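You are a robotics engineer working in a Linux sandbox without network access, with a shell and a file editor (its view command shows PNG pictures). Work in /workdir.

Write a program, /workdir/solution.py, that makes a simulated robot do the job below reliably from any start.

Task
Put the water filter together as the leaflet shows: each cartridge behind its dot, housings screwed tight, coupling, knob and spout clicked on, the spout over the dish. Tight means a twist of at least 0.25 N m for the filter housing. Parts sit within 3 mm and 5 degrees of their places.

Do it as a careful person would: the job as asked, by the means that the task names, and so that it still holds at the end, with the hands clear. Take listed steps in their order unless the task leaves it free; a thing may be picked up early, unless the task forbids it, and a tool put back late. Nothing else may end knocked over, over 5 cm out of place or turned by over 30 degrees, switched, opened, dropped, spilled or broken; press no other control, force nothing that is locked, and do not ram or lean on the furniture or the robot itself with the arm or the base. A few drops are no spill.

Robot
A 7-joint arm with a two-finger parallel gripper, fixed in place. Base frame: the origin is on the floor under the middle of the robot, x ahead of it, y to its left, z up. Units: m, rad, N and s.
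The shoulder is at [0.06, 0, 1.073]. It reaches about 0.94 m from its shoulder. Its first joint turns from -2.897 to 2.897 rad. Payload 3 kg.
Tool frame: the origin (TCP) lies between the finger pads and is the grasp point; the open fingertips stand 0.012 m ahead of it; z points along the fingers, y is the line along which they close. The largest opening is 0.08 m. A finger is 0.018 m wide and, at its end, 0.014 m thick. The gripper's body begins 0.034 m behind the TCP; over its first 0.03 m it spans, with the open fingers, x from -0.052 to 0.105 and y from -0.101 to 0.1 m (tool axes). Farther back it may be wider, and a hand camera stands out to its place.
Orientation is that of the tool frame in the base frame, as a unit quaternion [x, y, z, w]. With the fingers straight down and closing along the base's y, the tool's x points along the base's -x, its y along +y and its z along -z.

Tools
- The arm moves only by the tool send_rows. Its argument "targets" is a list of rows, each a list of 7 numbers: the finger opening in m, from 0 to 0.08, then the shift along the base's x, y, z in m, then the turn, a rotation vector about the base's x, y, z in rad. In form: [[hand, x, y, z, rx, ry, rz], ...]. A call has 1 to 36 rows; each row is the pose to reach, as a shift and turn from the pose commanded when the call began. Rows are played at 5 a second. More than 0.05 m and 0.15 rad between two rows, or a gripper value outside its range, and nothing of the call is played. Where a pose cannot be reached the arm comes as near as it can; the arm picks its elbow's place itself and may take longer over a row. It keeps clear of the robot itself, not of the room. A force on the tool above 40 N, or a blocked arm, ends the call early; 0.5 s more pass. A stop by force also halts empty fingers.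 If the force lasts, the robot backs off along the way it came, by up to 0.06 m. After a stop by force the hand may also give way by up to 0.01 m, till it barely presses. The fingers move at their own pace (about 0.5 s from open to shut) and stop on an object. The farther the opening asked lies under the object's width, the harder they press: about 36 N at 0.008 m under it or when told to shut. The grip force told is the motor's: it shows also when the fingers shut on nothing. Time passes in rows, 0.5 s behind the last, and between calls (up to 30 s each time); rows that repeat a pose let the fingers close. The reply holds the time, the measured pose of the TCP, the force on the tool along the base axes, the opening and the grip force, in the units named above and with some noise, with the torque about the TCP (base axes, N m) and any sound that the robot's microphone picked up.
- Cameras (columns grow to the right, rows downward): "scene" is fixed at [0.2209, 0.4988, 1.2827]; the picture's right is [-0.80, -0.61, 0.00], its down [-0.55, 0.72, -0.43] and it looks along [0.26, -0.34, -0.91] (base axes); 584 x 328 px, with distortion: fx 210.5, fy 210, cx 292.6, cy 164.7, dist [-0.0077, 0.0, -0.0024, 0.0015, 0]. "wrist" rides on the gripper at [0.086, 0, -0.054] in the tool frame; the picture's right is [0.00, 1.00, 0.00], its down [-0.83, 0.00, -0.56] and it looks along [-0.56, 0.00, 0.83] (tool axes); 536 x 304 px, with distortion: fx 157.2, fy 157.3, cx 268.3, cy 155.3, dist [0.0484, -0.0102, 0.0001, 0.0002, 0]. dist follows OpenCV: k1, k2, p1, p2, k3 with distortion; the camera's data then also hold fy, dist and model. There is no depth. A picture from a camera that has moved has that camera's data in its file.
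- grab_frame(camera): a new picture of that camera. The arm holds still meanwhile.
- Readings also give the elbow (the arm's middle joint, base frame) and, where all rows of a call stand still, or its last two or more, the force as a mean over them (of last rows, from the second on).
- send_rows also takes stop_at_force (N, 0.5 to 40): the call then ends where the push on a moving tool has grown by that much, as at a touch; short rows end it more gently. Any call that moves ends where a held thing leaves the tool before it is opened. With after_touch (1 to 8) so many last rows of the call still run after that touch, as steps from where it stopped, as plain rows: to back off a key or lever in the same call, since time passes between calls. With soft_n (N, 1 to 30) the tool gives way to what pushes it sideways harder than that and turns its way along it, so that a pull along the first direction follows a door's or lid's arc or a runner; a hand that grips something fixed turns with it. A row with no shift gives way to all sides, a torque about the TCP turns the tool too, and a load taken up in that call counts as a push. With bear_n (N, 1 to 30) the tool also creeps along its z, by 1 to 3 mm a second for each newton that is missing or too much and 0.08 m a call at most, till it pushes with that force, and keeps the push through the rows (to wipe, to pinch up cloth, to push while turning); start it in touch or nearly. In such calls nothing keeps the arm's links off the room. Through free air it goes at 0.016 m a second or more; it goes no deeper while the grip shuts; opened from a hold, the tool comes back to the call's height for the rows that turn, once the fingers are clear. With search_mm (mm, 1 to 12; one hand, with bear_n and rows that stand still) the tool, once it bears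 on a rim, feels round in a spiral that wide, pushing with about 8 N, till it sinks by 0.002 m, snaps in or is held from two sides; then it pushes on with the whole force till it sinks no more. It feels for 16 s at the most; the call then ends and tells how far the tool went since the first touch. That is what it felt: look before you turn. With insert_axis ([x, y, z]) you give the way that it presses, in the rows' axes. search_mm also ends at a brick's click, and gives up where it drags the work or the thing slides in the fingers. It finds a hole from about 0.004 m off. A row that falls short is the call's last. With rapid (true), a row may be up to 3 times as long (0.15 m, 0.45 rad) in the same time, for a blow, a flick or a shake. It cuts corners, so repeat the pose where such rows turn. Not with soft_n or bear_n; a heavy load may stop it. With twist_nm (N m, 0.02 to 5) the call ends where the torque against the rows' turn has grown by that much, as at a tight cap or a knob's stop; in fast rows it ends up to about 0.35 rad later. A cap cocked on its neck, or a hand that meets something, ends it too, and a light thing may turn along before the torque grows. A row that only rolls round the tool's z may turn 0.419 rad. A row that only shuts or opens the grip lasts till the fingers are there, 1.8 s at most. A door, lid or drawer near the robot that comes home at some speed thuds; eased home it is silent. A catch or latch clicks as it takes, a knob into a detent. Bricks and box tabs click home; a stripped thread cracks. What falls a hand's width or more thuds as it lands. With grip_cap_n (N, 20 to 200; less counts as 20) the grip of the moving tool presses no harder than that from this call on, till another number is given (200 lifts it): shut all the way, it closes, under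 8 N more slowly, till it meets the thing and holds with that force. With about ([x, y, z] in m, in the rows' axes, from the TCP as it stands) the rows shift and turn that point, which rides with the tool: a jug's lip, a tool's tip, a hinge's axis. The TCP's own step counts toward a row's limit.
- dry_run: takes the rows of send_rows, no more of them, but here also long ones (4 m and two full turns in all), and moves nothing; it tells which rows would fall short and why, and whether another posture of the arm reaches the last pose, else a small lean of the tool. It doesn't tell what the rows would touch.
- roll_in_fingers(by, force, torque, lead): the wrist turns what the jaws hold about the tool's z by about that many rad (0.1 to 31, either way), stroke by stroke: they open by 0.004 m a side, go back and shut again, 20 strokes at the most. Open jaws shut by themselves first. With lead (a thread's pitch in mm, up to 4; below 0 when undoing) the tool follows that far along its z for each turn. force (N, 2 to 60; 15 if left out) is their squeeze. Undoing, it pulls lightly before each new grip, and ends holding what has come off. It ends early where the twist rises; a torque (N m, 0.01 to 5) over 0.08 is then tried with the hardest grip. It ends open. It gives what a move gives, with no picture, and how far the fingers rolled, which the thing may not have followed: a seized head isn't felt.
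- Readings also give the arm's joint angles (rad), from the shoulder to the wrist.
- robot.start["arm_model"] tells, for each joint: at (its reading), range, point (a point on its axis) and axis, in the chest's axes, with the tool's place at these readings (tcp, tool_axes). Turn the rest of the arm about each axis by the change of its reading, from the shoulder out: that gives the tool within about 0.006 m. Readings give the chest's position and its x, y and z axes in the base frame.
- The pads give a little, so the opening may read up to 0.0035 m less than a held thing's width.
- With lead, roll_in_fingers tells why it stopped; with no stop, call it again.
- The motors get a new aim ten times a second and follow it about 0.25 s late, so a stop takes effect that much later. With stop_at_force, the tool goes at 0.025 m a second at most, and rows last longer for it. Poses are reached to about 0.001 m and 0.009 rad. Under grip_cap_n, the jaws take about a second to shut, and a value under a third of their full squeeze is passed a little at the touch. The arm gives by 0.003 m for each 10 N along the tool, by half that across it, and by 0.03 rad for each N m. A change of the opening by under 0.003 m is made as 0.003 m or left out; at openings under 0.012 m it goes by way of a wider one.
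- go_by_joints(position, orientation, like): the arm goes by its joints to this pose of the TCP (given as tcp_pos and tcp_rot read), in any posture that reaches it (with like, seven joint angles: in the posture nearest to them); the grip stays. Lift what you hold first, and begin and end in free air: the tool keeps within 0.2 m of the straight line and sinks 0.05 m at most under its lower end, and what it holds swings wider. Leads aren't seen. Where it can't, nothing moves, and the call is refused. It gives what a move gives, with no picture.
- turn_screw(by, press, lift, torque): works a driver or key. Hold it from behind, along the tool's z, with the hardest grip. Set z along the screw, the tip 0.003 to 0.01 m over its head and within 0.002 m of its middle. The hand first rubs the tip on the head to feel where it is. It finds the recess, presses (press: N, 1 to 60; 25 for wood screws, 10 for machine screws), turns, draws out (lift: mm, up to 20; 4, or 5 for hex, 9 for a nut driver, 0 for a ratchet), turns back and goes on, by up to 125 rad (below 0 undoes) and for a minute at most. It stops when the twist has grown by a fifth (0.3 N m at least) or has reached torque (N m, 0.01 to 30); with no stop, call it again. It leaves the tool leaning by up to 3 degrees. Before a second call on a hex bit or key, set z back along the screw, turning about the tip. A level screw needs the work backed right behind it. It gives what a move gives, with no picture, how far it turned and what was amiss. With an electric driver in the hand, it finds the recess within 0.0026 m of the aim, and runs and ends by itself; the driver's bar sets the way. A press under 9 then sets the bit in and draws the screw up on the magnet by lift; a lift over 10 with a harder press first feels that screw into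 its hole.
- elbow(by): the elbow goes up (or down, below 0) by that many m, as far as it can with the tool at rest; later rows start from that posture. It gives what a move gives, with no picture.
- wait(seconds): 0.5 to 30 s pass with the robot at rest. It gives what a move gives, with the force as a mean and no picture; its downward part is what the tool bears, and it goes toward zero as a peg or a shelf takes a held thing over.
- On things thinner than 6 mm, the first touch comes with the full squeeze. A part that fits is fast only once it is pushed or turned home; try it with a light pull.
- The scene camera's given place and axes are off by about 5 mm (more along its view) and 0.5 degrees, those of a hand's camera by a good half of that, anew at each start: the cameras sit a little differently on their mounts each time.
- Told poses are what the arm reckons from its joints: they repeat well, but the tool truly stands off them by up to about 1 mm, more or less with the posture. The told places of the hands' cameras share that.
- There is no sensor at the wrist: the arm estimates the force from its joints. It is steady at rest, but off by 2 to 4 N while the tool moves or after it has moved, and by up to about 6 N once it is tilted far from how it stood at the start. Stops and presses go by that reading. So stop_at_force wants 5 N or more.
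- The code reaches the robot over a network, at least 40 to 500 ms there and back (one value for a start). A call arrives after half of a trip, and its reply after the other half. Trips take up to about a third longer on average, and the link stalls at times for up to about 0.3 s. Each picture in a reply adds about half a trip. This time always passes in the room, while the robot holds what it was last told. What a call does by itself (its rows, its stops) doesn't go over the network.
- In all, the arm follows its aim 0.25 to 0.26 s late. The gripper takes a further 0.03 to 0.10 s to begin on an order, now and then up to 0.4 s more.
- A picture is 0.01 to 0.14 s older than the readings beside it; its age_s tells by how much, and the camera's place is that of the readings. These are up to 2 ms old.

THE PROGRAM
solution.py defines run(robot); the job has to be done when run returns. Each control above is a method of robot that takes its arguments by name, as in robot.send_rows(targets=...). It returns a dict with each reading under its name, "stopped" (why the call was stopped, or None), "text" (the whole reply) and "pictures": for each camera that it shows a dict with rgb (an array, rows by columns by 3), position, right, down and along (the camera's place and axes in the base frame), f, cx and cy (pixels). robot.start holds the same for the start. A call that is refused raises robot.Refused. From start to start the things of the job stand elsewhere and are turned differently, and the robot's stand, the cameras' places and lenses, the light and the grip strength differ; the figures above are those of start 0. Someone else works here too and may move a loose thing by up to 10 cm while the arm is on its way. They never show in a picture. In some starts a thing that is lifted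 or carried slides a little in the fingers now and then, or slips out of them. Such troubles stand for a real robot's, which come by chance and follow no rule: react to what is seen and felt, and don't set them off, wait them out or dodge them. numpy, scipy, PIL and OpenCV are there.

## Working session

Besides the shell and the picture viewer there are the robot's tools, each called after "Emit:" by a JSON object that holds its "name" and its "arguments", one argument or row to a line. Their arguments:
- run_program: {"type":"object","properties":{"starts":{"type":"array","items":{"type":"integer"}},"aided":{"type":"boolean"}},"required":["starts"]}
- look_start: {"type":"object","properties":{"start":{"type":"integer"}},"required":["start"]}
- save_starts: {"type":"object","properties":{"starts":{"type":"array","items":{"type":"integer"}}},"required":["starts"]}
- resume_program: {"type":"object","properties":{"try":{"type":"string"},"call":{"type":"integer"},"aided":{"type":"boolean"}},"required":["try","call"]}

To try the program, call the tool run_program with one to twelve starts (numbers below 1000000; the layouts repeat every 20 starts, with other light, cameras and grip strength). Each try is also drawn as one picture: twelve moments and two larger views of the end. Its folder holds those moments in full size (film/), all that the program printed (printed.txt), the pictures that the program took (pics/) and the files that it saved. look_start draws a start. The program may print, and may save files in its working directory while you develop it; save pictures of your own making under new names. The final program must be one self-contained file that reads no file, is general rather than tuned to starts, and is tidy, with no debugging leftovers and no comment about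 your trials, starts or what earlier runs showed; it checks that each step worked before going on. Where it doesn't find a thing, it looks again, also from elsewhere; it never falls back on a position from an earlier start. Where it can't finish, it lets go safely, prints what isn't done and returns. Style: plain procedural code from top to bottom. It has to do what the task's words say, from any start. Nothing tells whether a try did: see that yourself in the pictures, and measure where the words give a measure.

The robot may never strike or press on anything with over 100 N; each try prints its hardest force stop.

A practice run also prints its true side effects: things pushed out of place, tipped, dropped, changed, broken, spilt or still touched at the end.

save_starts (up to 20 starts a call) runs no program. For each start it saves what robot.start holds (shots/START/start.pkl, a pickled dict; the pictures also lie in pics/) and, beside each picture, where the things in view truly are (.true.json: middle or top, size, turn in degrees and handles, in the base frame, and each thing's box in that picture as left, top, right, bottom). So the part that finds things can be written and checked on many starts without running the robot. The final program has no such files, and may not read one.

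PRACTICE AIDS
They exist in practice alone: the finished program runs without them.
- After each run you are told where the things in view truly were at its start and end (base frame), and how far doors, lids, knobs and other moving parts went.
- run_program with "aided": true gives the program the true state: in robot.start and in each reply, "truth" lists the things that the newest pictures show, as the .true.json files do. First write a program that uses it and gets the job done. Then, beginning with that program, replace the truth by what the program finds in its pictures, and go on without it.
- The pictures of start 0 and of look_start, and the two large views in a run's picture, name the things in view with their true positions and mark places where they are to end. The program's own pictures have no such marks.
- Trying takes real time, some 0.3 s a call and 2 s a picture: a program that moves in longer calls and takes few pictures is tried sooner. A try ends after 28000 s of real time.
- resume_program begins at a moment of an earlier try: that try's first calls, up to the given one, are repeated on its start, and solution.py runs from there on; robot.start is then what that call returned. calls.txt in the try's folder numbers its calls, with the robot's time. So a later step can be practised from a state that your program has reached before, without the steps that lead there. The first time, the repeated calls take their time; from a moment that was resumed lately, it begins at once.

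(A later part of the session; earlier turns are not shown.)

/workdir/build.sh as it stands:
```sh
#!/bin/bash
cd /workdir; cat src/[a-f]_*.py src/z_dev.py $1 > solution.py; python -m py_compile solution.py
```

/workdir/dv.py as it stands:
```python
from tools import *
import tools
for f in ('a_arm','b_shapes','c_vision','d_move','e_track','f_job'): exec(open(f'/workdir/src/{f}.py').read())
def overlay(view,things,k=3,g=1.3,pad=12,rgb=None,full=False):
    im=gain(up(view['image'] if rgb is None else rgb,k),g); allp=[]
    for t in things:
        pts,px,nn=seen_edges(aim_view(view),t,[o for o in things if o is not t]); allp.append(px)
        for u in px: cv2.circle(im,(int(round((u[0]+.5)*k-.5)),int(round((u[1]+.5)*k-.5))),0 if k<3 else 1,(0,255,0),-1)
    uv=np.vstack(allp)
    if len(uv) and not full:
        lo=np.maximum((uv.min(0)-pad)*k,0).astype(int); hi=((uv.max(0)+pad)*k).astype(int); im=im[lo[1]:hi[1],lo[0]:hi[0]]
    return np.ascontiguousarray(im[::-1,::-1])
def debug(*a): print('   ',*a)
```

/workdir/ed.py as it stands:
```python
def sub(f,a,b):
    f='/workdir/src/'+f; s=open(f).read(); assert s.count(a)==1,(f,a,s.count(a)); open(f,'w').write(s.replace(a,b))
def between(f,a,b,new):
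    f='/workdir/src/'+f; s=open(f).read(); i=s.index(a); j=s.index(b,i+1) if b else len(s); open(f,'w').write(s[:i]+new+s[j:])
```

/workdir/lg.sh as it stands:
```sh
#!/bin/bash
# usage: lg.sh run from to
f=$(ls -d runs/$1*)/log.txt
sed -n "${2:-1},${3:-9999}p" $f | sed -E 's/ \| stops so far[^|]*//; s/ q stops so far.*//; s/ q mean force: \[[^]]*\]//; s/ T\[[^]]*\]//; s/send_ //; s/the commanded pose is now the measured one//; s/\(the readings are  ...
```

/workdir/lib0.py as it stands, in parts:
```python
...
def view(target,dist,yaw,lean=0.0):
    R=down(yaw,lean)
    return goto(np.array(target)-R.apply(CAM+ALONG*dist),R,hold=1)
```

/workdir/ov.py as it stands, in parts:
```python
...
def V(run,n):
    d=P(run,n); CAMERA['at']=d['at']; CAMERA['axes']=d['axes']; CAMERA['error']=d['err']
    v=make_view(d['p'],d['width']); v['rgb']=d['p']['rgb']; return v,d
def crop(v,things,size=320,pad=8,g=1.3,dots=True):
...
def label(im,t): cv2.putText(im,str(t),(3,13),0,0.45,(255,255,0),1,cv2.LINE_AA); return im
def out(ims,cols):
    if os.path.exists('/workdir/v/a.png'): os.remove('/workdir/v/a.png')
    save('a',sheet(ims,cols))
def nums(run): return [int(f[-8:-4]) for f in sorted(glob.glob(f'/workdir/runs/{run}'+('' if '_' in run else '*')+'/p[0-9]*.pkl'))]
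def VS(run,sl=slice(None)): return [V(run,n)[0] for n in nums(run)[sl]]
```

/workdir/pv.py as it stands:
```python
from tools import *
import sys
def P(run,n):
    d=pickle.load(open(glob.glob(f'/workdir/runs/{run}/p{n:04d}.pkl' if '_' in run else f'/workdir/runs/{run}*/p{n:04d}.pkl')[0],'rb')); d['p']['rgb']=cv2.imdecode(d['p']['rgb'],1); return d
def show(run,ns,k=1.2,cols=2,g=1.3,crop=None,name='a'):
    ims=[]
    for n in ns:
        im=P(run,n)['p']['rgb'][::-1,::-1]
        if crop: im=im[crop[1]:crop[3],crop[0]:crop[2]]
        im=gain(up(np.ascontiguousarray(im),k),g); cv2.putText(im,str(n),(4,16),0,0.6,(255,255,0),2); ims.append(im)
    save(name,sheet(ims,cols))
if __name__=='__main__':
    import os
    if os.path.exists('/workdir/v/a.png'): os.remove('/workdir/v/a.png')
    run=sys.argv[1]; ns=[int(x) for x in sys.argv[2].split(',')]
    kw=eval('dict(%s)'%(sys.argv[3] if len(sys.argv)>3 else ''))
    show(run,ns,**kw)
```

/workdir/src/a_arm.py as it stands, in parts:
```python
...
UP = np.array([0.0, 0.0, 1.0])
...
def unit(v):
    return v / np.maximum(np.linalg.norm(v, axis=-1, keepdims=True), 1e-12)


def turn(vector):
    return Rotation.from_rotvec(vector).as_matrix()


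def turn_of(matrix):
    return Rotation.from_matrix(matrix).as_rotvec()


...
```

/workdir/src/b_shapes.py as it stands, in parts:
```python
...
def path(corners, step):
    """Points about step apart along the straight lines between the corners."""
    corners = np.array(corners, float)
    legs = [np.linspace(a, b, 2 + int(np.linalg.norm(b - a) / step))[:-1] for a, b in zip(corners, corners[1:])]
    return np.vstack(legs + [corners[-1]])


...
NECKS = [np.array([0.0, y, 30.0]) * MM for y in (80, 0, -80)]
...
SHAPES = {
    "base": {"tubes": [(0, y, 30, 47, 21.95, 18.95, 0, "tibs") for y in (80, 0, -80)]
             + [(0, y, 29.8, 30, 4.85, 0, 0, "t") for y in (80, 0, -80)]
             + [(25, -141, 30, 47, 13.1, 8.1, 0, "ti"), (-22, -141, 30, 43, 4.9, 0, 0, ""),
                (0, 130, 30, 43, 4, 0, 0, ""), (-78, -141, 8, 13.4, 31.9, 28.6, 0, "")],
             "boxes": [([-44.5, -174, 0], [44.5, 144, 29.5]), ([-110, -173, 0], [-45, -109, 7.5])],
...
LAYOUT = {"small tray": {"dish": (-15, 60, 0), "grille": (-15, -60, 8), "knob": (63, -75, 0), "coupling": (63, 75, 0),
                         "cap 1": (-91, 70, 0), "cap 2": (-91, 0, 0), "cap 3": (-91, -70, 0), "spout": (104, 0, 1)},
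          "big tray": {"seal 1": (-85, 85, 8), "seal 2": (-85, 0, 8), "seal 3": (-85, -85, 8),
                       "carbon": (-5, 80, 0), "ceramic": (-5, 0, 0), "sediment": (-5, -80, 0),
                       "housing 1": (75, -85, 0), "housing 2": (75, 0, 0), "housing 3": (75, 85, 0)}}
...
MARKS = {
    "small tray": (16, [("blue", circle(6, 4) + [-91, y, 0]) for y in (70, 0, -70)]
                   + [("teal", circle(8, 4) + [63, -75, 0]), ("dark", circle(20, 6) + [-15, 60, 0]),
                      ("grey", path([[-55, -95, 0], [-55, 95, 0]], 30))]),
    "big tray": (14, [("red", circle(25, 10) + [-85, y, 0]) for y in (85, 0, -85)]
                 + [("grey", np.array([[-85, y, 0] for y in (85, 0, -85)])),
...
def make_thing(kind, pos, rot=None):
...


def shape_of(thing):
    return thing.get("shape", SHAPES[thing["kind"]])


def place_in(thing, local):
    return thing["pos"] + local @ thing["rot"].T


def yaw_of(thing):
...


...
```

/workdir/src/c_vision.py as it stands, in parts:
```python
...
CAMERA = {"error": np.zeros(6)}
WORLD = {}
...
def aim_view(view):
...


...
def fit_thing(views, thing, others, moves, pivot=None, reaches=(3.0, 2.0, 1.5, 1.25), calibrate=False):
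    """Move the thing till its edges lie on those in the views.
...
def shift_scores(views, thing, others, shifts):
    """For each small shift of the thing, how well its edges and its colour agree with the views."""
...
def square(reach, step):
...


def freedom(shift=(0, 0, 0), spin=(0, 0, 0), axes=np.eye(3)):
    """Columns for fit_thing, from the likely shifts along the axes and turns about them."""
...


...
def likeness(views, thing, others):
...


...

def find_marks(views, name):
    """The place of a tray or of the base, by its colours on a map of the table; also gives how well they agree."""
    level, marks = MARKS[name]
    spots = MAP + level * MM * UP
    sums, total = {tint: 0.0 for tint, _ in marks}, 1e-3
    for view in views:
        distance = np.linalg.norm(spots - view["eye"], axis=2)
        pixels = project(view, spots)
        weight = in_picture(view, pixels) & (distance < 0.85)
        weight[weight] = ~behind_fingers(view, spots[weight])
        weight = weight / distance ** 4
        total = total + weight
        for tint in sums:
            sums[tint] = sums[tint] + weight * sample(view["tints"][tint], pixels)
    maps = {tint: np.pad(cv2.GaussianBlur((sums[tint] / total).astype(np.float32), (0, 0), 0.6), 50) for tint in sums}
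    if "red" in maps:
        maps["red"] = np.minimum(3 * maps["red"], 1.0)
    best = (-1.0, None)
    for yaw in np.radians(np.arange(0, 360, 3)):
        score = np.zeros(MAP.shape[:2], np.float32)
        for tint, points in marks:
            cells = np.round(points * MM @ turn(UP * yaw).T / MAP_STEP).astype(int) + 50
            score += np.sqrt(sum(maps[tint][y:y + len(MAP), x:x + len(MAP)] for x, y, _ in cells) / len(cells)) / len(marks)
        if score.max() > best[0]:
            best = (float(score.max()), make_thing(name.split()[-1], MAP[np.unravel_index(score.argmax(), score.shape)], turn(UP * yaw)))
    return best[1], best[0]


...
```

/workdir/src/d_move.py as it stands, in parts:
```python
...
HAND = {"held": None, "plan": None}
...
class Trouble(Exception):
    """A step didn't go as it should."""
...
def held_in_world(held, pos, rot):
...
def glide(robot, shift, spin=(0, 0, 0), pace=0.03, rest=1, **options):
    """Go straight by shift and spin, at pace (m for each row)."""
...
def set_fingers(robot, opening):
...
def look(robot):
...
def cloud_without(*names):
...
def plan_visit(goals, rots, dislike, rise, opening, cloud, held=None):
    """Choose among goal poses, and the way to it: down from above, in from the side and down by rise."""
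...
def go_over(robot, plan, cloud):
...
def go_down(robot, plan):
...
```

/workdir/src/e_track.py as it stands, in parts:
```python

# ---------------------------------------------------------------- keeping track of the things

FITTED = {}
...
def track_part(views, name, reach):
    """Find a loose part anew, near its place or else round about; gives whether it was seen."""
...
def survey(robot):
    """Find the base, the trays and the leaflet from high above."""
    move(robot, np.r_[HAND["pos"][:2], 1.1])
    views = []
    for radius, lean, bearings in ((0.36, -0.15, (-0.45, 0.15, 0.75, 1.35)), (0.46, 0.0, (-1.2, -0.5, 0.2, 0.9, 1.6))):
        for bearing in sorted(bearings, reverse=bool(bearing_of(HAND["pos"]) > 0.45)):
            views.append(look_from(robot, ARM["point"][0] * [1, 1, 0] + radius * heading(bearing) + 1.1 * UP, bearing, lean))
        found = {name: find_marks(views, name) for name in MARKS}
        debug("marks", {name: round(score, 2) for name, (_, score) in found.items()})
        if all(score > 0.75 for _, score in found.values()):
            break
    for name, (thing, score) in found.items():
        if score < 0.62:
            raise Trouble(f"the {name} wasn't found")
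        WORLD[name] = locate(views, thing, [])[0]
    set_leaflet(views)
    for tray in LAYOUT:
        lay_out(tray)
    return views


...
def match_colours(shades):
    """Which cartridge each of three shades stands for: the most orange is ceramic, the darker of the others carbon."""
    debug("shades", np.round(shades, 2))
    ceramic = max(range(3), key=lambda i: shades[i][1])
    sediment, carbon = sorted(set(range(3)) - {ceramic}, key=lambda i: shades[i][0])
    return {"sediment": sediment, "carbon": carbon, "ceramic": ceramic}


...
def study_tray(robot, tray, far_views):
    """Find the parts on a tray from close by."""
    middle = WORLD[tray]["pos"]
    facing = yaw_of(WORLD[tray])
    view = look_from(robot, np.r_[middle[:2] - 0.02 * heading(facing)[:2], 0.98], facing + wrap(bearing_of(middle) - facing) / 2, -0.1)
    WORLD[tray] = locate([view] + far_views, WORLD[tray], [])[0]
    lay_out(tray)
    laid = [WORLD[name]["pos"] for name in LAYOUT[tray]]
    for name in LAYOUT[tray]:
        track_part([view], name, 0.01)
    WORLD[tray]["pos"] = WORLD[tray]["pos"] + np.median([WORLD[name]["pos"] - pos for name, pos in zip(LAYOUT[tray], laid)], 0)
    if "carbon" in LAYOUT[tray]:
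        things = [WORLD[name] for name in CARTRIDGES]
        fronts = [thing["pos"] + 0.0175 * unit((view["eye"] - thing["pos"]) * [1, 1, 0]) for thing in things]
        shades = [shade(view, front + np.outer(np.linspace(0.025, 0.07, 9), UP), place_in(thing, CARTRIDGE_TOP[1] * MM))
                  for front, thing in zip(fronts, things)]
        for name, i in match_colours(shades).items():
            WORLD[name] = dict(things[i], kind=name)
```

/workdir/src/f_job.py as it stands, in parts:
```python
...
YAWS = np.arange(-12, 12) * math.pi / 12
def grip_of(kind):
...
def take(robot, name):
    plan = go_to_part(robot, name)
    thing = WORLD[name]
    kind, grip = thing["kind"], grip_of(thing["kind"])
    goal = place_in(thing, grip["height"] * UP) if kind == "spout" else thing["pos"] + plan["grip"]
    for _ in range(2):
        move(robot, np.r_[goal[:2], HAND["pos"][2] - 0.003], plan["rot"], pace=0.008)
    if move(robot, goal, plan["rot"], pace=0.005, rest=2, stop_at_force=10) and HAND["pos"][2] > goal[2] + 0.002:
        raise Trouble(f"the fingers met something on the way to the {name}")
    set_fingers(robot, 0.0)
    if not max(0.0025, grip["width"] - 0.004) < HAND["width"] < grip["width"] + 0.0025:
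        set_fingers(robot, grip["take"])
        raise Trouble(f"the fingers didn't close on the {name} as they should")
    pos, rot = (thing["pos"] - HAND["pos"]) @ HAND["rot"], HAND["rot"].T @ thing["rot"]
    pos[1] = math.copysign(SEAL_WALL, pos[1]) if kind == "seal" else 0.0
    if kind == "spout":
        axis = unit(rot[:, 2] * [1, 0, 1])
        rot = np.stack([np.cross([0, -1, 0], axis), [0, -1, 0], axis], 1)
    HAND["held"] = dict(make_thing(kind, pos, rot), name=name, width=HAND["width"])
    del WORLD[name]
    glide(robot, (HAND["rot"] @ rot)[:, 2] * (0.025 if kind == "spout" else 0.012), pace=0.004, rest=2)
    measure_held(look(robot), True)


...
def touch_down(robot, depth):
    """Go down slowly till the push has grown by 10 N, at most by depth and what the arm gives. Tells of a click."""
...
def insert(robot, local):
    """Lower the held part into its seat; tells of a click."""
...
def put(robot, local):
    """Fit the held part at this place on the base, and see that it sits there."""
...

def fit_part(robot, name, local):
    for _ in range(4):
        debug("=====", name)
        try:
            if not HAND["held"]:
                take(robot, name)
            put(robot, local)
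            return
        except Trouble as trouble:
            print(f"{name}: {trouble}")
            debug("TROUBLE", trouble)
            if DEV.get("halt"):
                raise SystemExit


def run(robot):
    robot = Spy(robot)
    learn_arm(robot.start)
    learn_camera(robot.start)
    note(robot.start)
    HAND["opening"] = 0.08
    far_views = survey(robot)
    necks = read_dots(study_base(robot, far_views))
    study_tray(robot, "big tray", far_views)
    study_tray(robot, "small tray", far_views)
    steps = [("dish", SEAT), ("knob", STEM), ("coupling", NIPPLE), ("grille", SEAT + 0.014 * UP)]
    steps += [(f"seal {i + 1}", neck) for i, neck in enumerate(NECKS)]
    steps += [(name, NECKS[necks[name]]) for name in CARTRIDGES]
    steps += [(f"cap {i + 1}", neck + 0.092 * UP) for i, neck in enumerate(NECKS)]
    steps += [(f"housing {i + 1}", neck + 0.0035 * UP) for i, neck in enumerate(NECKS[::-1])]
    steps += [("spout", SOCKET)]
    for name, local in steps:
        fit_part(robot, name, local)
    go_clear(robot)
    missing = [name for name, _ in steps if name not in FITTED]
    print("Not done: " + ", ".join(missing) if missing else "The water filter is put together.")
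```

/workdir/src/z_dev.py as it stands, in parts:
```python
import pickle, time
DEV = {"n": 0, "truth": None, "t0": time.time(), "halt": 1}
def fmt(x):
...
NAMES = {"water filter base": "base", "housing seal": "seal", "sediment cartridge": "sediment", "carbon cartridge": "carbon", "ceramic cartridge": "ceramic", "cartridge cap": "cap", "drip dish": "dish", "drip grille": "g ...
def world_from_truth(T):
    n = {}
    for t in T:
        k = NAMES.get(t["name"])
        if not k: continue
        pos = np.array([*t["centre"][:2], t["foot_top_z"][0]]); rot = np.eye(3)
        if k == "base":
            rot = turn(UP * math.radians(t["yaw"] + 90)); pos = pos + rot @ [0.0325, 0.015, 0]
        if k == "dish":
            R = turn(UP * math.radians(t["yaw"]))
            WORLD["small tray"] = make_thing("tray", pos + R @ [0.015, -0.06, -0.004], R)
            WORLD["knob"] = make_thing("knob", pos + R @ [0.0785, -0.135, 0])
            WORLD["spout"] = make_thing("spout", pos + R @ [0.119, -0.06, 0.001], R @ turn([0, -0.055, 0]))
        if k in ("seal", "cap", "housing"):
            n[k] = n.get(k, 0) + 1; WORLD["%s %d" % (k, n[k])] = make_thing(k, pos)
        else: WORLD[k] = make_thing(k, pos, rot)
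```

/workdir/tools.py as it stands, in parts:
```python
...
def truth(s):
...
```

```bash
cd /workdir; cat > sm.sh <<'E'
#!/bin/bash
# summary of a run's log: debug lines only
f=$(ls -d runs/$1*)/log.txt
awk -v from="$2" 'BEGIN{on=(from=="")} index($0,"===== " from){on=1} on' $f | grep -v '^#.*' | grep -Ev "^    (${X:-part|travel|plan}) " | sed 's/^    //' | tr '\n' ';' | sed 's/=====/\n==/g' | cut -c1-${W:-900}; echo
E
chmod +x sm.sh; ./sm.sh 025 dish
```

```text
== dish;held [-0.1, 0.7, 0.0] [-0.0, 0.0, 0.0] 0.5 0.55;held [-0.1, 0.2, 0.0] [0.0, 0.0, -0.0] 0.61 0.68;base [-0.7, -1.1] -0.03 0.71;held [0.4, -0.1, -0.1] [0.0, -0.0, 0.0] 0.59 0.52;base [0.9, 0.9] 0.07 0.51;miss [0.6, 0.5, -12.5] [-0.001, -0.002, 0.0];gap 0.592;base [0.2, -0.0] -0.04 0.52;over seat dish [0.1, -0.3, 0.1] 0.67 0.63;
== knob;held [0.4, 0.7, -0.1] [0.0, 0.0, -0.0] 0.93 0.41;held [0.2, 0.2, -0.0] [-0.0, 0.0, -0.0] 0.87 0.27;base [-0.2, -0.3] 0.26 0.72;held [-0.1, -0.0, 0.0] [-0.0, 0.0, 0.0] 0.84 0.2;base [0.0, 0.6] -0.04 0.46;miss [0.7, -0.0, -20.9] [0.002, 0.003, -0.0];gap 0.7988;gap after push -1.103 True;base [-0.0, -0.0] 0.03 0.48;over seat knob [-0.0, -0.1, -0.9] 0.68 0.66;
== coupling;held [0.2, 1.0, 0.0] [-0.0, 0.0, -0.0] 0.98 0.4;held [-1.3, -0.2, -0.0] [0.0, -0.0, 0.0] 0.4 0.24;base [-0.1, 0.2] -0.22 0.69;held [0.0, -0.0, 0.0] [-0.0, 0.0, 0.0] 0.44 0.21;base [0.3, 0.2] 0.06 0.66;miss [0.5, 1.0, -22.9] [-0.007, -0.001, 0.0];gap 12.31;held [0.0, 0.0, 0.0] [-0.0, -0.0, -0.0] 0.44 0.2;base [0.2, 0.0] -0.03 0.66;miss [-0.1, -0.1, -23.0] [0.0, 0.004, -0.0];gap 12.19;gap after search 6.889;gap after push 1.591 True;base [-0.1, -0.0] 0.09 0.68;over seat coupling [0.1, 0.1, 0.4] 0.94 0.73;
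== grille;held [1.2, 0.6, -0.2] [0.0, -0.0, 0.0] 0.86 0.5;held [-0.3, 0.1, 0.1] [-0.0, 0.0, -0.0] 0.88 0.5;base [-0.5, -1.3] 0.06 0.7;held [-0.0, 0.1, 0.0] [-0.0, -0.0, 0.0] 0.94 0.56;base [0.6, 0.5] 0.02 0.39;bearer [-0.2, -0.1, 0.0];miss [-0.1, -1.0, -10.8] [-0.001, -0.003, 0.0];gap 1.001;base [-0.3, -0.4] -0.16 0.47;over seat grille [-0.1, 0.3, -0.2] 0.79 0.54;
== seal 1;SEARCHED carbon [-79.5, -64.2, -4.0] 0.38;SEARCHED ceramic [-27.8, -44.8, 0.0] 0.26;SEARCHED sediment [-19.0, -86.5, 0.0] 0.38;SEARCHED housing 1 [75.3, -67.2, 0.0] 0.28;TROUBLE the fingers met something on the way to the seal 1;
```

```bash
cd /workdir && ls -la --time-style=full-iso runs/025_start0/*.pkl | awk '{print $7,$9}' | sed 's/\..* .*p0/ /' | tr '\n' ' '; echo; grep -n "===== seal 1" runs/025_start0/log.txt; W=170 ./lg.sh 025 $(grep -n "===== seal 1" runs/025_start0/log.txt | cut -d: -f1); python - <<'E'
import sys; sys.path.insert(0,'/workdir')
from ov import *
ims=[]
for n in nums('025'):
    d=P('025',n)
    if d['held'] and d['held']['kind']=='coupling':
        v,d=V('025',n); h=held_in_world(d['held'],v['tcp'],v['tool'])
        t=[t for t in d['truth'] if 'coupling' in t['name']]
        print(n,d['width'],[(np.round((np.array(x['centre'])-v['tcp'])@v['tool']*1e3,1),x['tilt']) for x in t])
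        ims.append(label(crop(v,[h],size=380,g=1.8,pad=20),n))
out(ims,4)
E
```

```text
21:52:27 004.pkl 21:52:31 007.pkl 21:52:37 010.pkl 21:52:41 013.pkl 21:52:56 016.pkl 21:53:03 019.pkl 21:53:11 022.pkl 21:53:21 026.pkl 21:53:34 031.pkl 21:53:50 035.pkl 21:54:09 039.pkl 21:54:22 043.pkl 21:54:29 046.pkl 21:54:45 052.pkl 21:55:14 058.pkl 21:55:24 060.pkl 21:55:40 066.pkl 21:55:50 071.pkl 21:55:55 073.pkl 21:56:10 079.pkl 21:56:30 084.pkl 21:56:39 086.pkl 21:57:24 098.pkl 21:57:37 103.pkl 21:57:43 105.pkl 21:57:59 111.pkl 21:58:19 116.pkl 21:58:30 118.pkl 21:58:46 123.pkl 22:00:07 136.pkl 22:00:24 141.pkl 22:00:31 144.pkl 22:00:48 150.pkl 22:01:08 156.pkl 22:01:18 158.pkl 22:01:37 164.pkl 22:01:54 169.pkl 22:02:05 171.pkl 
320:    ===== seal 1
    ===== seal 1
    plan 0.18 [0.0, 0.0, 0.0] [1.1, 0.5, 0.0, 2.4, 0.0, 0.2, -2.3]
#165  t305 p[0.4263, 0.0124, 0.9497] F[-1.0, 1.6, -2.5] w0.0595 q 
    travel 0 1
#166 go_by  t309 p[0.2836, 0.4079, 0.9497] F[-0.8, 0.9, -3.4] w0.0595 q[1.0, -0.1, 0.0, 2.5, 0.0, 0.7, -2.3] 
#167  t310 p[0.2839, 0.4079, 0.9487] F[-0.7, 0.3, -2.1] w0.0595 q 
#168  t312 p[0.284, 0.4078, 0.9487] F[-2.7, 1.6, -1.7] w0.0215
    part seal 1 [-0.5, -0.4] 0.6
    part seal 2 [-1.7, 0.5] 0.66
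    part seal 3 [-2.5, -0.8] 0.71
    part carbon [-5.6, -3.6] 0.22
    SEARCHED carbon [-79.5, -64.2, -4.0] 0.38
    part ceramic [-1.1, 2.1] 0.19
    SEARCHED ceramic [-27.8, -44.8, 0.0] 0.26
    part sediment [1.5, -4.7] 0.23
    SEARCHED sediment [-19.0, -86.5, 0.0] 0.38
    part housing 1 [1.1, 6.0] 0.06
    SEARCHED housing 1 [75.3, -67.2, 0.0] 0.28
#170  t318 p[0.2847, 0.4078, 0.7695] F[-3.0, 1.6, -1.9] w0.0215
    part seal 1 [-3.6, -3.1] 0.54
#172  t320 p[0.2797, 0.4041, 0.7671] F[-0.7, -0.7, -1.3] w0.0215 q 
#173  t321 p[0.2799, 0.4042, 0.7637] F[-0.7, 2.2, -2.6] w0.0215 q 
#174 {'stop_at_force': 10} t323 p[0.28, 0.4043, 0.7447] F[-1.7, -0.4, -0.6] w0.0215 q stopped in row 6: the force on the tool changed by as much as was asked; the command
    TROUBLE the fingers met something on the way to the seal 1
111 0.0181 [(array([-1.1,  1. ,  5.3]), 0)]
116 0.018 [(array([-1.4, -0.2,  6.8]), 0)]
118 0.018 [(array([-1.3, -0.5,  7.2]), 0)]
123 0.018 [(array([-1.6, -0.5,  7.3]), 1)]
```

View /workdir/v/a.png

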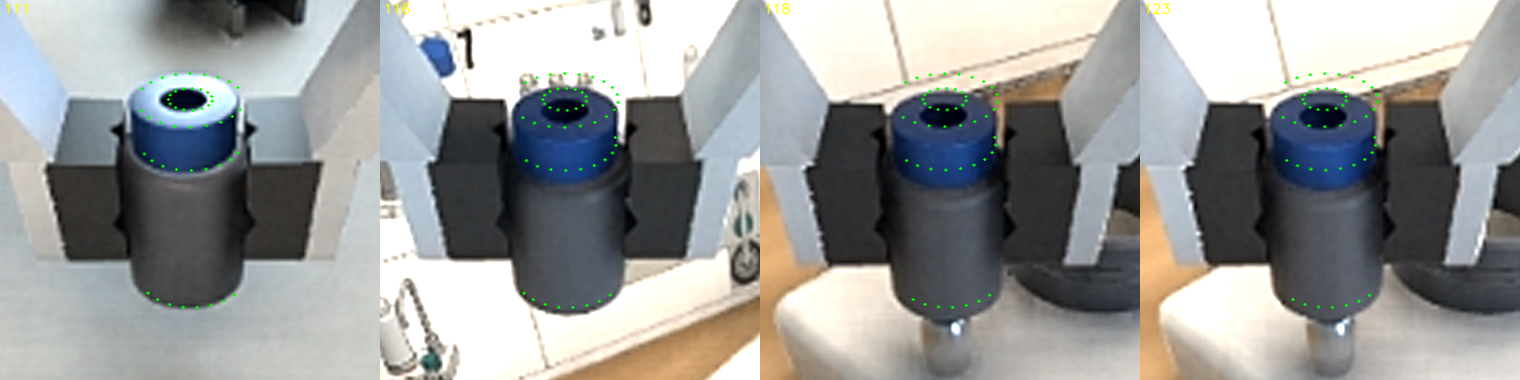

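```bash
cd /workdir && for r in runs/022* runs/024*; do echo $r $(ls -la --time-style=full-iso $r/p0*.pkl | awk '{print $7}' | sed 's/\..*//' | sed -n '1p;$p') $(grep -o ' t[0-9]* p' $r/log.txt | tail -1); done; uptime; nproc; python - <<'E'
import sys; sys.path.insert(0,'/workdir')
from ov import *
ims=[]
for n in (169,171):
    v,d=V('025',n); W=d['world']
    names=['seal 1','seal 2','seal 3','carbon','ceramic','sediment','housing 1']
    ims.append(label(overlay(v,[W[k] for k in names],k=2.6 if 0 else 2,rgb=v['rgb'],full=True),n))
    print({k:np.round(W[k]['pos'],3).tolist() for k in names})
    print([(t['name'],t['centre']) for t in d['truth'] if 'seal' in t['name']])
out(ims,1)
E
```

```text
runs/022_start11 18:43:53 18:44:47 t56 p
runs/022_start14 18:44:03 18:44:44 t44 p
runs/022_start3 18:43:52 18:44:29 t42 p
runs/022_start5 18:44:03 18:44:44 t44 p
runs/022_start7 18:43:51 18:44:32 t43 p
runs/022_start9 18:43:53 18:44:30 t40 p
runs/024_start0 21:31:00 21:39:23 t356 p
 22:04:56 up 11:30,  0 users,  load average: 0.12, 0.06, 0.01
2
{'seal 1': [0.289, 0.383, 0.724], 'seal 2': [0.293, 0.469, 0.724], 'seal 3': [0.297, 0.557, 0.724], 'carbon': [0.184, 0.396, 0.724], 'ceramic': [0.193, 0.556, 0.724], 'sediment': [0.188, 0.476, 0.724], 'housing 1': [0.113, 0.565, 0.724]}
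[('housing seal', [0.297, 0.552, 0.734]), ('housing seal', [0.294, 0.467, 0.734]), ('housing seal', [0.291, 0.382, 0.734])]
{'seal 1': [0.289, 0.383, 0.724], 'seal 2': [0.291, 0.47, 0.724], 'seal 3': [0.294, 0.557, 0.724], 'carbon': [0.184, 0.396, 0.724], 'ceramic': [0.193, 0.556, 0.724], 'sediment': [0.188, 0.476, 0.724], 'housing 1': [0.113, 0.565, 0.724]}
[('housing seal', [0.297, 0.552, 0.734]), ('housing seal', [0.294, 0.467, 0.734]), ('housing seal', [0.291, 0.382, 0.734])]
```

View /workdir/v/a.png

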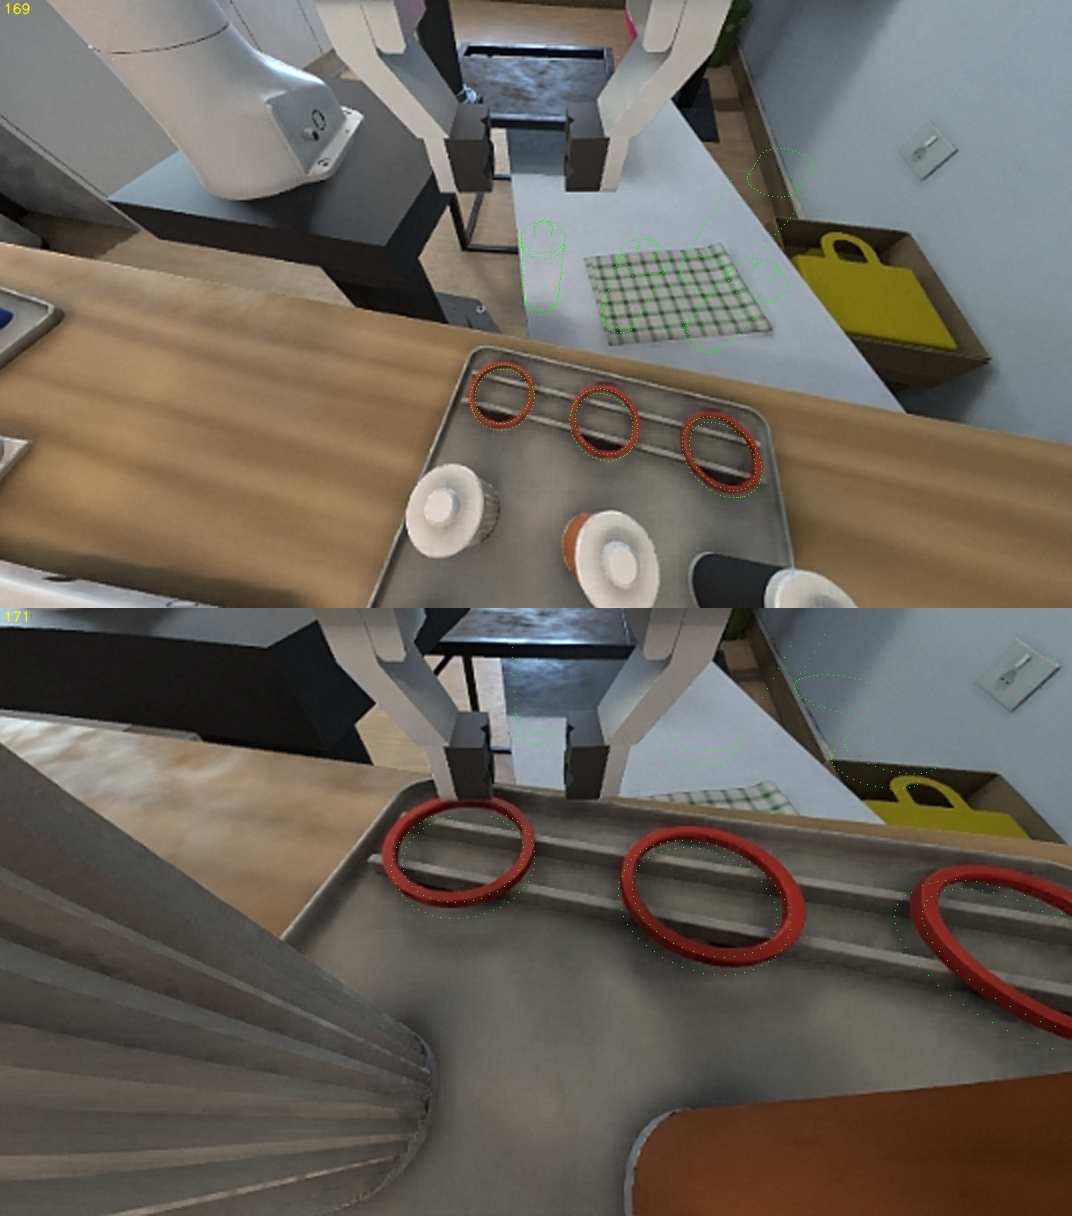

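```bash
cd /workdir && ./sm.sh 025 | head -1 | cut -c1-1500; python - <<'E'
from tools import *
for s in range(20):
    T=truth(s); g=lambda n:[t for t in T if n in t['name']]
    b=g('base'); c=g('ceramic') or g('housing seal'); d=g('dish') or g('cap')
    f=lambda x:(x[0]['centre'][:2],x[0]['yaw']) if x else None
    print(s,f(b),b and b[0]['yaw']+90,f(c),f(d))
E
```

```text
marks {'small tray': 0.99, 'big tray': 0.77, 'base': 0.94};leaflet 4.163;base [-0.4, -0.6] 0.1 0.71;base [2.2, 2.2] -0.02 0.7;base [0.2, -4.0] 0.04 0.69;base [1.2, 7.3] 0.29 0.44;base [0.4, -3.6] 0.43 0.47;camera [-1.83, -2.05, 6.1, -0.41, 0.34, 0.18] 0.6809;leaflet 15.72;shades [[-0.1599999964237213, 0.019999999552965164], [1.440000057220459, 0.019999999552965164], [0.5099999904632568, 1.0399999618530273]];SEARCHED seal 1 [25.4, -3.3, -8.0] 0.66;SEARCHED seal 2 [24.7, -2.5, -8.0] 0.53;SEARCHED seal 3 [23.7, 0.9, -8.0] 0.48;SEARCHED carbon [-57.3, 107.3, 0.0] 0.26;SEARCHED ceramic [-102.7, 49.3, 0.0] 0.3;SEARCHED sediment [-107.3, -30.1, 0.0] 0.29;SEARCHED housing 1 [-4.4, -27.7, 0.0] 0.28;SEARCHED housing 2 [34.3, 14.2, 0.0] 0.28;SEARCHED housing 3 [38.3, 99.0, 0.0] 0.29;shades [[0.07999999821186066, 0.029999999329447746], [0.05999999865889549, -0.009999999776482582], [-0.00999999977648
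0 ([0.464, 0.142], -86.0) 4.0 ([0.374, 0.464], -2.0) ([0.392, -0.12], -5.0)
1 ([0.49, 0.143], -99.0) -9.0 ([0.371, 0.487], 1.0) ([0.356, -0.128], 0.0)
2 ([0.551, 0.141], -88.0) 2.0 ([0.44, 0.477], 1.0) ([0.417, -0.105], 0.0)
3 ([0.396, 0.464], -40.0) 50.0 ([0.117, 0.633], 45.0) ([0.544, 0.188], 47.0)
4 ([0.505, 0.289], -91.0) -1.0 ([0.42, 0.598], 1.0) ([0.44, 0.022], -5.0)
5 ([0.429, 0.139], -88.0) 2.0 ([0.33, 0.478], -1.0) ([0.33, -0.145], 5.0)
6 ([0.584, 0.148], -73.0) 17.0 ([0.485, 0.497], -6.0) ([0.48, -0.157], 4.0)
7 ([0.404, 0.243], -94.0) -4.0 ([0.326, 0.58], -1.0) ([0.319, -0.035], 6.0)
8 ([0.421, 0.429], -37.0) 53.0 ([0.099, 0.579], 43.0) ([0.511, 0.153], 48.0)
9 ([0.579, 0.298], -102.0) -12.0 ([0.48, 0.615], 0.0) ([0.476, 0.031], -5.0)
10 ([0.451, 0.155], -98.0) -8.0 ([0.335, 0.489], 4.0) ([0.317, -0.148], 7.0)
11 ([0.436, 0.255], -94.0) -4.0 ([0.334, 0.584], 3.0) ([0.309, -0.02], 2.0)
12 ([0.601, 0.207], -92.0) -2.0 ([0.486, 0.536], -2.0) ([0.478, -0.072], -1.0)
13 ([0.501, 0.308], -93.0) -3.0 ([0.381, 0.623], -5.0) ([0.367, 0.045], 0.0)
14 ([0.547, 0.14], -90.0) 0.0 ([0.426, 0.5], 3.0) ([0.443, -0.145], -12.0)
15 ([0.565, 0.154], -82.0) 8.0 ([0.479, 0.48], -1.0) ([0.464, -0.129], 0.0)
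16 ([0.502, 0.143], -91.0) -1.0 ([0.435, 0.473], 0.0) ([0.42, -0.146], 2.0)
17 ([0.516, 0.255], -96.0) -6.0 ([0.419, 0.608], -1.0) ([0.414, 0.004], -1.0)
18 ([0.457, 0.159], -92.0) -2.0 ([0.342, 0.483], 0.0) ([0.319, -0.107], 8.0)
19 ([0.401, 0.295], -84.0) 6.0 ([0.33, 0.615], -1.0) ([0.322, 0.0], -2.0)
```

```bash
cd /workdir
python - <<'E'
from ed import *
sub('b_shapes.py','return thing.get("shape", SHAPES[thing["kind"]])','return thing.get("shape") or SHAPES[thing["kind"]]')
sub('c_vision.py','def find_marks(views, name):','def find_marks(views, name, yaws):')
sub('c_vision.py','for yaw in np.radians(np.arange(0, 360, 3)):','for yaw in yaws:')
sub('e_track.py','''        found = {name: find_marks(views, name) for name in MARKS}
''','''        found = {"base": find_marks(views, "base", np.arange(0, 2 * math.pi, 0.05))}
        found.update({tray: find_marks(views, tray, yaw_of(found["base"][0]) + np.arange(-1, 1, 0.05)) for tray in LAYOUT})
''')
f='f_job.py'
between(f,'''    HAND["held"] = dict(make_thing(kind, pos, rot)''','# ------','''    HAND["held"] = dict(make_thing(kind, pos, rot), name=name, width=HAND["width"], home=WORLD.pop(name))
    measure_grip(look(robot))
    glide(robot, (HAND["rot"] @ rot)[:, 2] * (0.025 if kind == "spout" else 0.012), pace=0.005, rest=0)


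def keep_held(view, thing):
    HAND["held"].update(pos=(thing["pos"] - view["tcp"]) @ view["tool"], rot=view["tool"].T @ thing["rot"])


def held_in_view(view):
    """The held part, to be told by its edges alone; what may hide it; and axes across the pads, between them and up the part."""
    held = HAND["held"]
    thing = dict(held_in_world(held, view["tcp"], view["tool"]), kind="held", shape=shape_of(held))
    others = [WORLD["base"]] + [WORLD[name] for name in FITTED if held["kind"] != "housing"]
    between, up = view["tool"][:, 1], thing["rot"][:, 2]
    return thing, others, np.stack([unit(np.cross(between, up)), between, up], 1)


def measure_grip(view):
    """Measure where the fingers have the part while it still stands, so that its height is known."""
    before, others, axes = held_in_view(view)
    lean = 0.03 * (HAND["held"]["kind"] == "spout")
    thing, share = fit_thing([view], before, others, freedom((0.003, 0.001, 0), (0.1 * lean, lean, 0), axes), pivot=view["tcp"])
    debug("grip", np.round((thing["pos"] - before["pos"]) @ view["tool"] * 1e3, 1), np.round(turn_of(thing["rot"] @ before["rot"].T) @ view["tool"], 3), round(share, 2), round(likeness([view], thing, others), 2), held_truth(view, thing))
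    keep_held(view, thing)


def measure_held(view):
    """See whether the held part has slid along the fingers or, failing that, swung between them."""
    before, others, axes = held_in_view(view)
    long = grip_of(HAND["held"]["kind"])["top"] > 0.05
    slides = np.outer(np.arange(-0.012, 0.0085, 0.0005), axes[:, 2])
    scores = shift_scores([view], before, others, slides) * (1 - 8 * np.linalg.norm(slides, axis=1))
    thing, share = fit_thing([view], dict(before, pos=before["pos"] + slides[scores.argmax()]), others,
                             freedom((0, 0.0005, 0.002), (0.003 * long, 0.01 * long, 0), axes), pivot=view["tcp"])
    score = likeness([view], thing, others)
    shifts = square(0.008, 0.001) @ axes[:, [0, 2, 1]].T
    best = (0.0, None)
    for angle in np.arange(-0.3, 0.31, 0.025 if long else 0.075):
        swing = turn(angle * axes[:, 1])
        guess = dict(before, pos=view["tcp"] + swing @ (before["pos"] - view["tcp"]), rot=swing @ before["rot"])
        scores = shift_scores([view], guess, others, shifts)
        if scores.max() > best[0]:
            best = (scores.max(), dict(guess, pos=guess["pos"] + shifts[scores.argmax()]))
    swung, _ = fit_thing([view], best[1], others, freedom((0.001, 0.0005, 0.002), (0.005, 0.05, 0), axes), pivot=view["tcp"])
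    other = likeness([view], swung, others)
    if other > 1.25 * score:
        thing = swung
    debug("held", np.round((thing["pos"] - before["pos"]) @ view["tool"] * 1e3, 1), np.round(turn_of(thing["rot"] @ before["rot"].T) @ view["tool"], 3), round(share, 2), round(score, 2), round(other, 2), held_truth(view, thing))
    keep_held(view, thing)


''')
between(f,'def fit_part','def run(','''def put_back(robot):
    """Set the held part down where it came from."""
    held = HAND["held"]
    grip, home, cloud = grip_of(held["kind"]), held["home"], cloud_without()
    rots = turn(np.outer(np.zeros(1) if held["kind"] == "spout" else YAWS, UP)) @ home["rot"] @ held["rot"].T
    plan = plan_visit(home["pos"] - rots @ held["pos"], rots, np.zeros(len(rots)), 0.025, grip["take"], cloud, held)
    go_over(robot, plan, cloud)
    go_down(robot, plan)
    touch_down(robot, 0.025)
    HAND["held"], WORLD[held["name"]] = None, home
    set_fingers(robot, grip["take"])


def fit_part(robot, name, local):
    for _ in range(3):
        debug("=====", name)
        try:
            if not HAND["held"]:
                take(robot, name)
            put(robot, local)
            return
        except Trouble as trouble:
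            print(f"{name}: {trouble}")
            debug("TROUBLE", trouble)
            look(robot)
            if DEV.get("halt"):
                raise SystemExit
    if HAND["held"]:
        put_back(robot)


''')
sub(f,'''    for name, local in steps:
        fit_part''','''    steps = dev_steps(steps)
    for name, local in steps:
        fit_part''')
sub('z_dev.py','"halt": 1','"halt": 0')
between('z_dev.py','def world_from_truth',None,'''BASES = [[0.464, 0.142], [0.49, 0.143], [0.551, 0.141], [0.396, 0.464], [0.505, 0.289], [0.429, 0.139], [0.584, 0.148], [0.404, 0.243], [0.421, 0.429], [0.579, 0.298], [0.451, 0.155], [0.436, 0.255], [0.601, 0.207], [0.501, 0.308], [0.547, 0.14], [0.565, 0.154], [0.502, 0.143], [0.516, 0.255], [0.457, 0.159], [0.401, 0.295]]
def held_truth(view, thing):
    kind = HAND["held"]["kind"]
    ts = [t for t in DEV["truth"] or [] if NAMES.get(t["name"], t["name"].split()[-1]) == kind]
    if not ts or kind == "spout": return ""
    mid = place_in(thing, UP * grip_of(kind)["top"] / 2)
    t = min(ts, key=lambda t: np.linalg.norm(t["centre"] - mid))
    return "T" + str(np.round((t["centre"] - mid) @ view["tool"] * 1e3, 1).tolist()).replace(" ", "") + str(t["tilt"])
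def dev_steps(steps):
    layout = int(np.linalg.norm(np.array(BASES) - place_in(WORLD["base"], np.array([-0.0325, -0.013, 0]))[:2], axis=1).argmin())
    want = SUBSET.get(layout)
    debug("layout", layout, want)
    if want is None: return steps
    if isinstance(want, int): return [(n, l) for n, l in steps if l[1] == NECKS[want][1] or n == "spout"]
    return [(n, l) for n, l in steps if n.split()[0] in want]
SUBSET = {0: 0, 3: 1, 7: 2, 14: 1, 11: ("knob", "coupling", "dish", "grille", "spout"), 9: ("seal", "spout")}
''')
E
./build.sh; python - <<'E'
import sys; sys.path.insert(0,'/workdir')
from ov import *
def held_truth(*a): return ''
import dv; dv.held_truth=held_truth
for run in ('025','022_start3','022_start7','022_start11','022_start14','022_start9','022_start5'):
    vs=VS(run,slice(0,4))
    for v in vs: CAMERA['error']=np.zeros(6); aim_view(v)
    b,s=find_marks(vs,'base',np.arange(0,6.28,.05)); print(run,round(s,2),[(np.round(t['pos'][:2],3).tolist(),round(math.degrees(yaw_of(t))),round(s,2)) for t,s in (find_marks(vs,k,yaw_of(b)+np.arange(-1,1,.05)) for k in LAYOUT)])
import time
for run in ('025','024'):
  ref=None
  for n in nums(run):
    d=P(run,n)
    if d['held']:
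        v,d=V(run,n); WORLD.clear(); WORLD.update(d['world']); FITTED.clear(); FITTED.update(d['fitted'])
        if ref!=d['held']['name']: ref=d['held']['name']; HAND['held']=d['held']; print(ref,n); measure_grip(v)
        else: t=time.time(); measure_held(v)
print(time.time()-t)
E
```

```text
025 0.94 [([0.396, -0.18], -3, 0.99), ([0.372, 0.464], -3, 0.77)]
022_start3 0.96 [([0.6, 0.156], 46, 0.97), ([0.124, 0.636], 46, 0.79)]
022_start7 0.94 [([0.34, -0.088], 7, 0.97), ([0.328, 0.58], 1, 0.77)]
022_start11 0.93 [([0.324, -0.084], 1, 0.97), ([0.336, 0.584], 4, 0.78)]
022_start14 0.97 [([0.444, -0.208], -11, 1.0), ([0.432, 0.496], 3, 0.75)]
022_start9 0.94 [([0.484, -0.036], -5, 0.99), ([0.484, 0.608], 1, 0.79)]
022_start5 0.91 [([0.344, -0.2], 6, 1.0), ([0.328, 0.484], 0, 0.75)]
dish 52
    grip [-0.1  0.7  0. ] [-0.  0.  0.] 0.5 0.37 
    held [0.  0.2 0.1] [ 0.  0. -0.] 0.65 0.45 0.45 
    held [ 0.  -0.   0.1] [ 0. -0.  0.] 0.55 0.37 0.36 
knob 79
    grip [ 0.4  0.7 -0.1] [ 0.  0. -0.] 0.93 0.42 
    held [0.  0.2 0.2] [-0.  0. -0.] 0.91 0.45 0.46 
    held [-0.   0.  -0.1] [-0.  0.  0.] 0.9 0.38 0.42 
coupling 111
    grip [0.2 1.  0. ] [-0.  0. -0.] 0.98 0.53 
    held [-0.  -0.   1.6] [ 0. -0.  0.] 0.91 0.47 0.47 
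    held [ 0.  0. -0.] [-0.  0.  0.] 0.81 0.45 0.45 
    held [-0.  -0.   0.1] [-0. -0. -0.] 0.83 0.46 0.46 
grille 150
    grip [ 1.2  0.6 -0.2] [ 0. -0.  0.] 0.86 0.44 
    held [-0.   0.1 -0.1] [-0.  0. -0.] 0.82 0.44 0.46 
    held [-0.   0.1 -0. ] [-0. -0.  0.] 0.94 0.5 0.51 
dish 53
    grip [-0.7  1.   0.2] [-0.  0. -0.] 0.69 0.41 
    held [0.  0.2 0. ] [ 0. -0. -0.] 0.59 0.45 0.43 
    held [-0. -0. -0.] [-0. -0. -0.] 0.51 0.36 0.36 
knob 82
    grip [ 0.4  0.9 -0.1] [ 0. -0. -0.] 0.94 0.41 
    held [0.  0.1 0.2] [-0. -0.  0.] 0.94 0.44 0.44 
    held [-0.   0.1 -0.1] [ 0.  0. -0.] 0.94 0.39 0.39 
coupling 113
    grip [0.  1.1 0. ] [ 0. -0.  0.] 0.96 0.52 
    held [-0.  0.  0.] [-0. -0. -0.] 0.88 0.47 0.47 
    held [ 0.  0. -0.] [ 0. -0. -0.] 0.82 0.44 0.44 
grille 147
    grip [ 1.1  1.  -0.2] [ 0. -0.  0.] 0.86 0.44 
    held [-0.   0.1 -0.1] [ 0.  0. -0.] 0.82 0.45 0.45 
    held [-0. -0. -0.] [-0.  0. -0.] 0.94 0.51 0.52 
    held [0. 0. 0.] [ 0.  0. -0.] 0.94 0.51 0.51 
    held [-0. -0. -0.] [ 0. -0. -0.] 0.92 0.51 0.51 
    held [-0. -0. -0.] [-0. -0.  0.] 0.92 0.51 0.51 
    held [ 0. -0.  0.] [ 0. -0. -0.] 0.92 0.51 0.51 
    held [0.  0.  0.2] [ 0. -0.  0.] 0.51 0.41 0.47 
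    held [0. 0. 0.] [0. 0. 0.] 0.51 0.42 0.48 
0.07702803611755371
```

```bash
cd /workdir && python - <<'E'
from ed import *
sub('e_track.py','all(score > 0.75 for','all(score > 0.7 for')
sub('f_job.py','other > 1.25 * score','other > 1.2 * score')
sub('e_track.py','''    for name in LAYOUT[tray]:
        track_part([view], name, 0.01)
''','''    if sum(track_part([view], name, 0.01) for name in LAYOUT[tray]) < 6:
        raise Trouble(f"the parts on the {tray} weren't found")
''')
sub('e_track.py','''    debug("shades", np.round(shades, 2))''','''    debug("shades", np.round(np.array(shades, float), 2))''')
E
./build.sh
```

```text
(no output)
```

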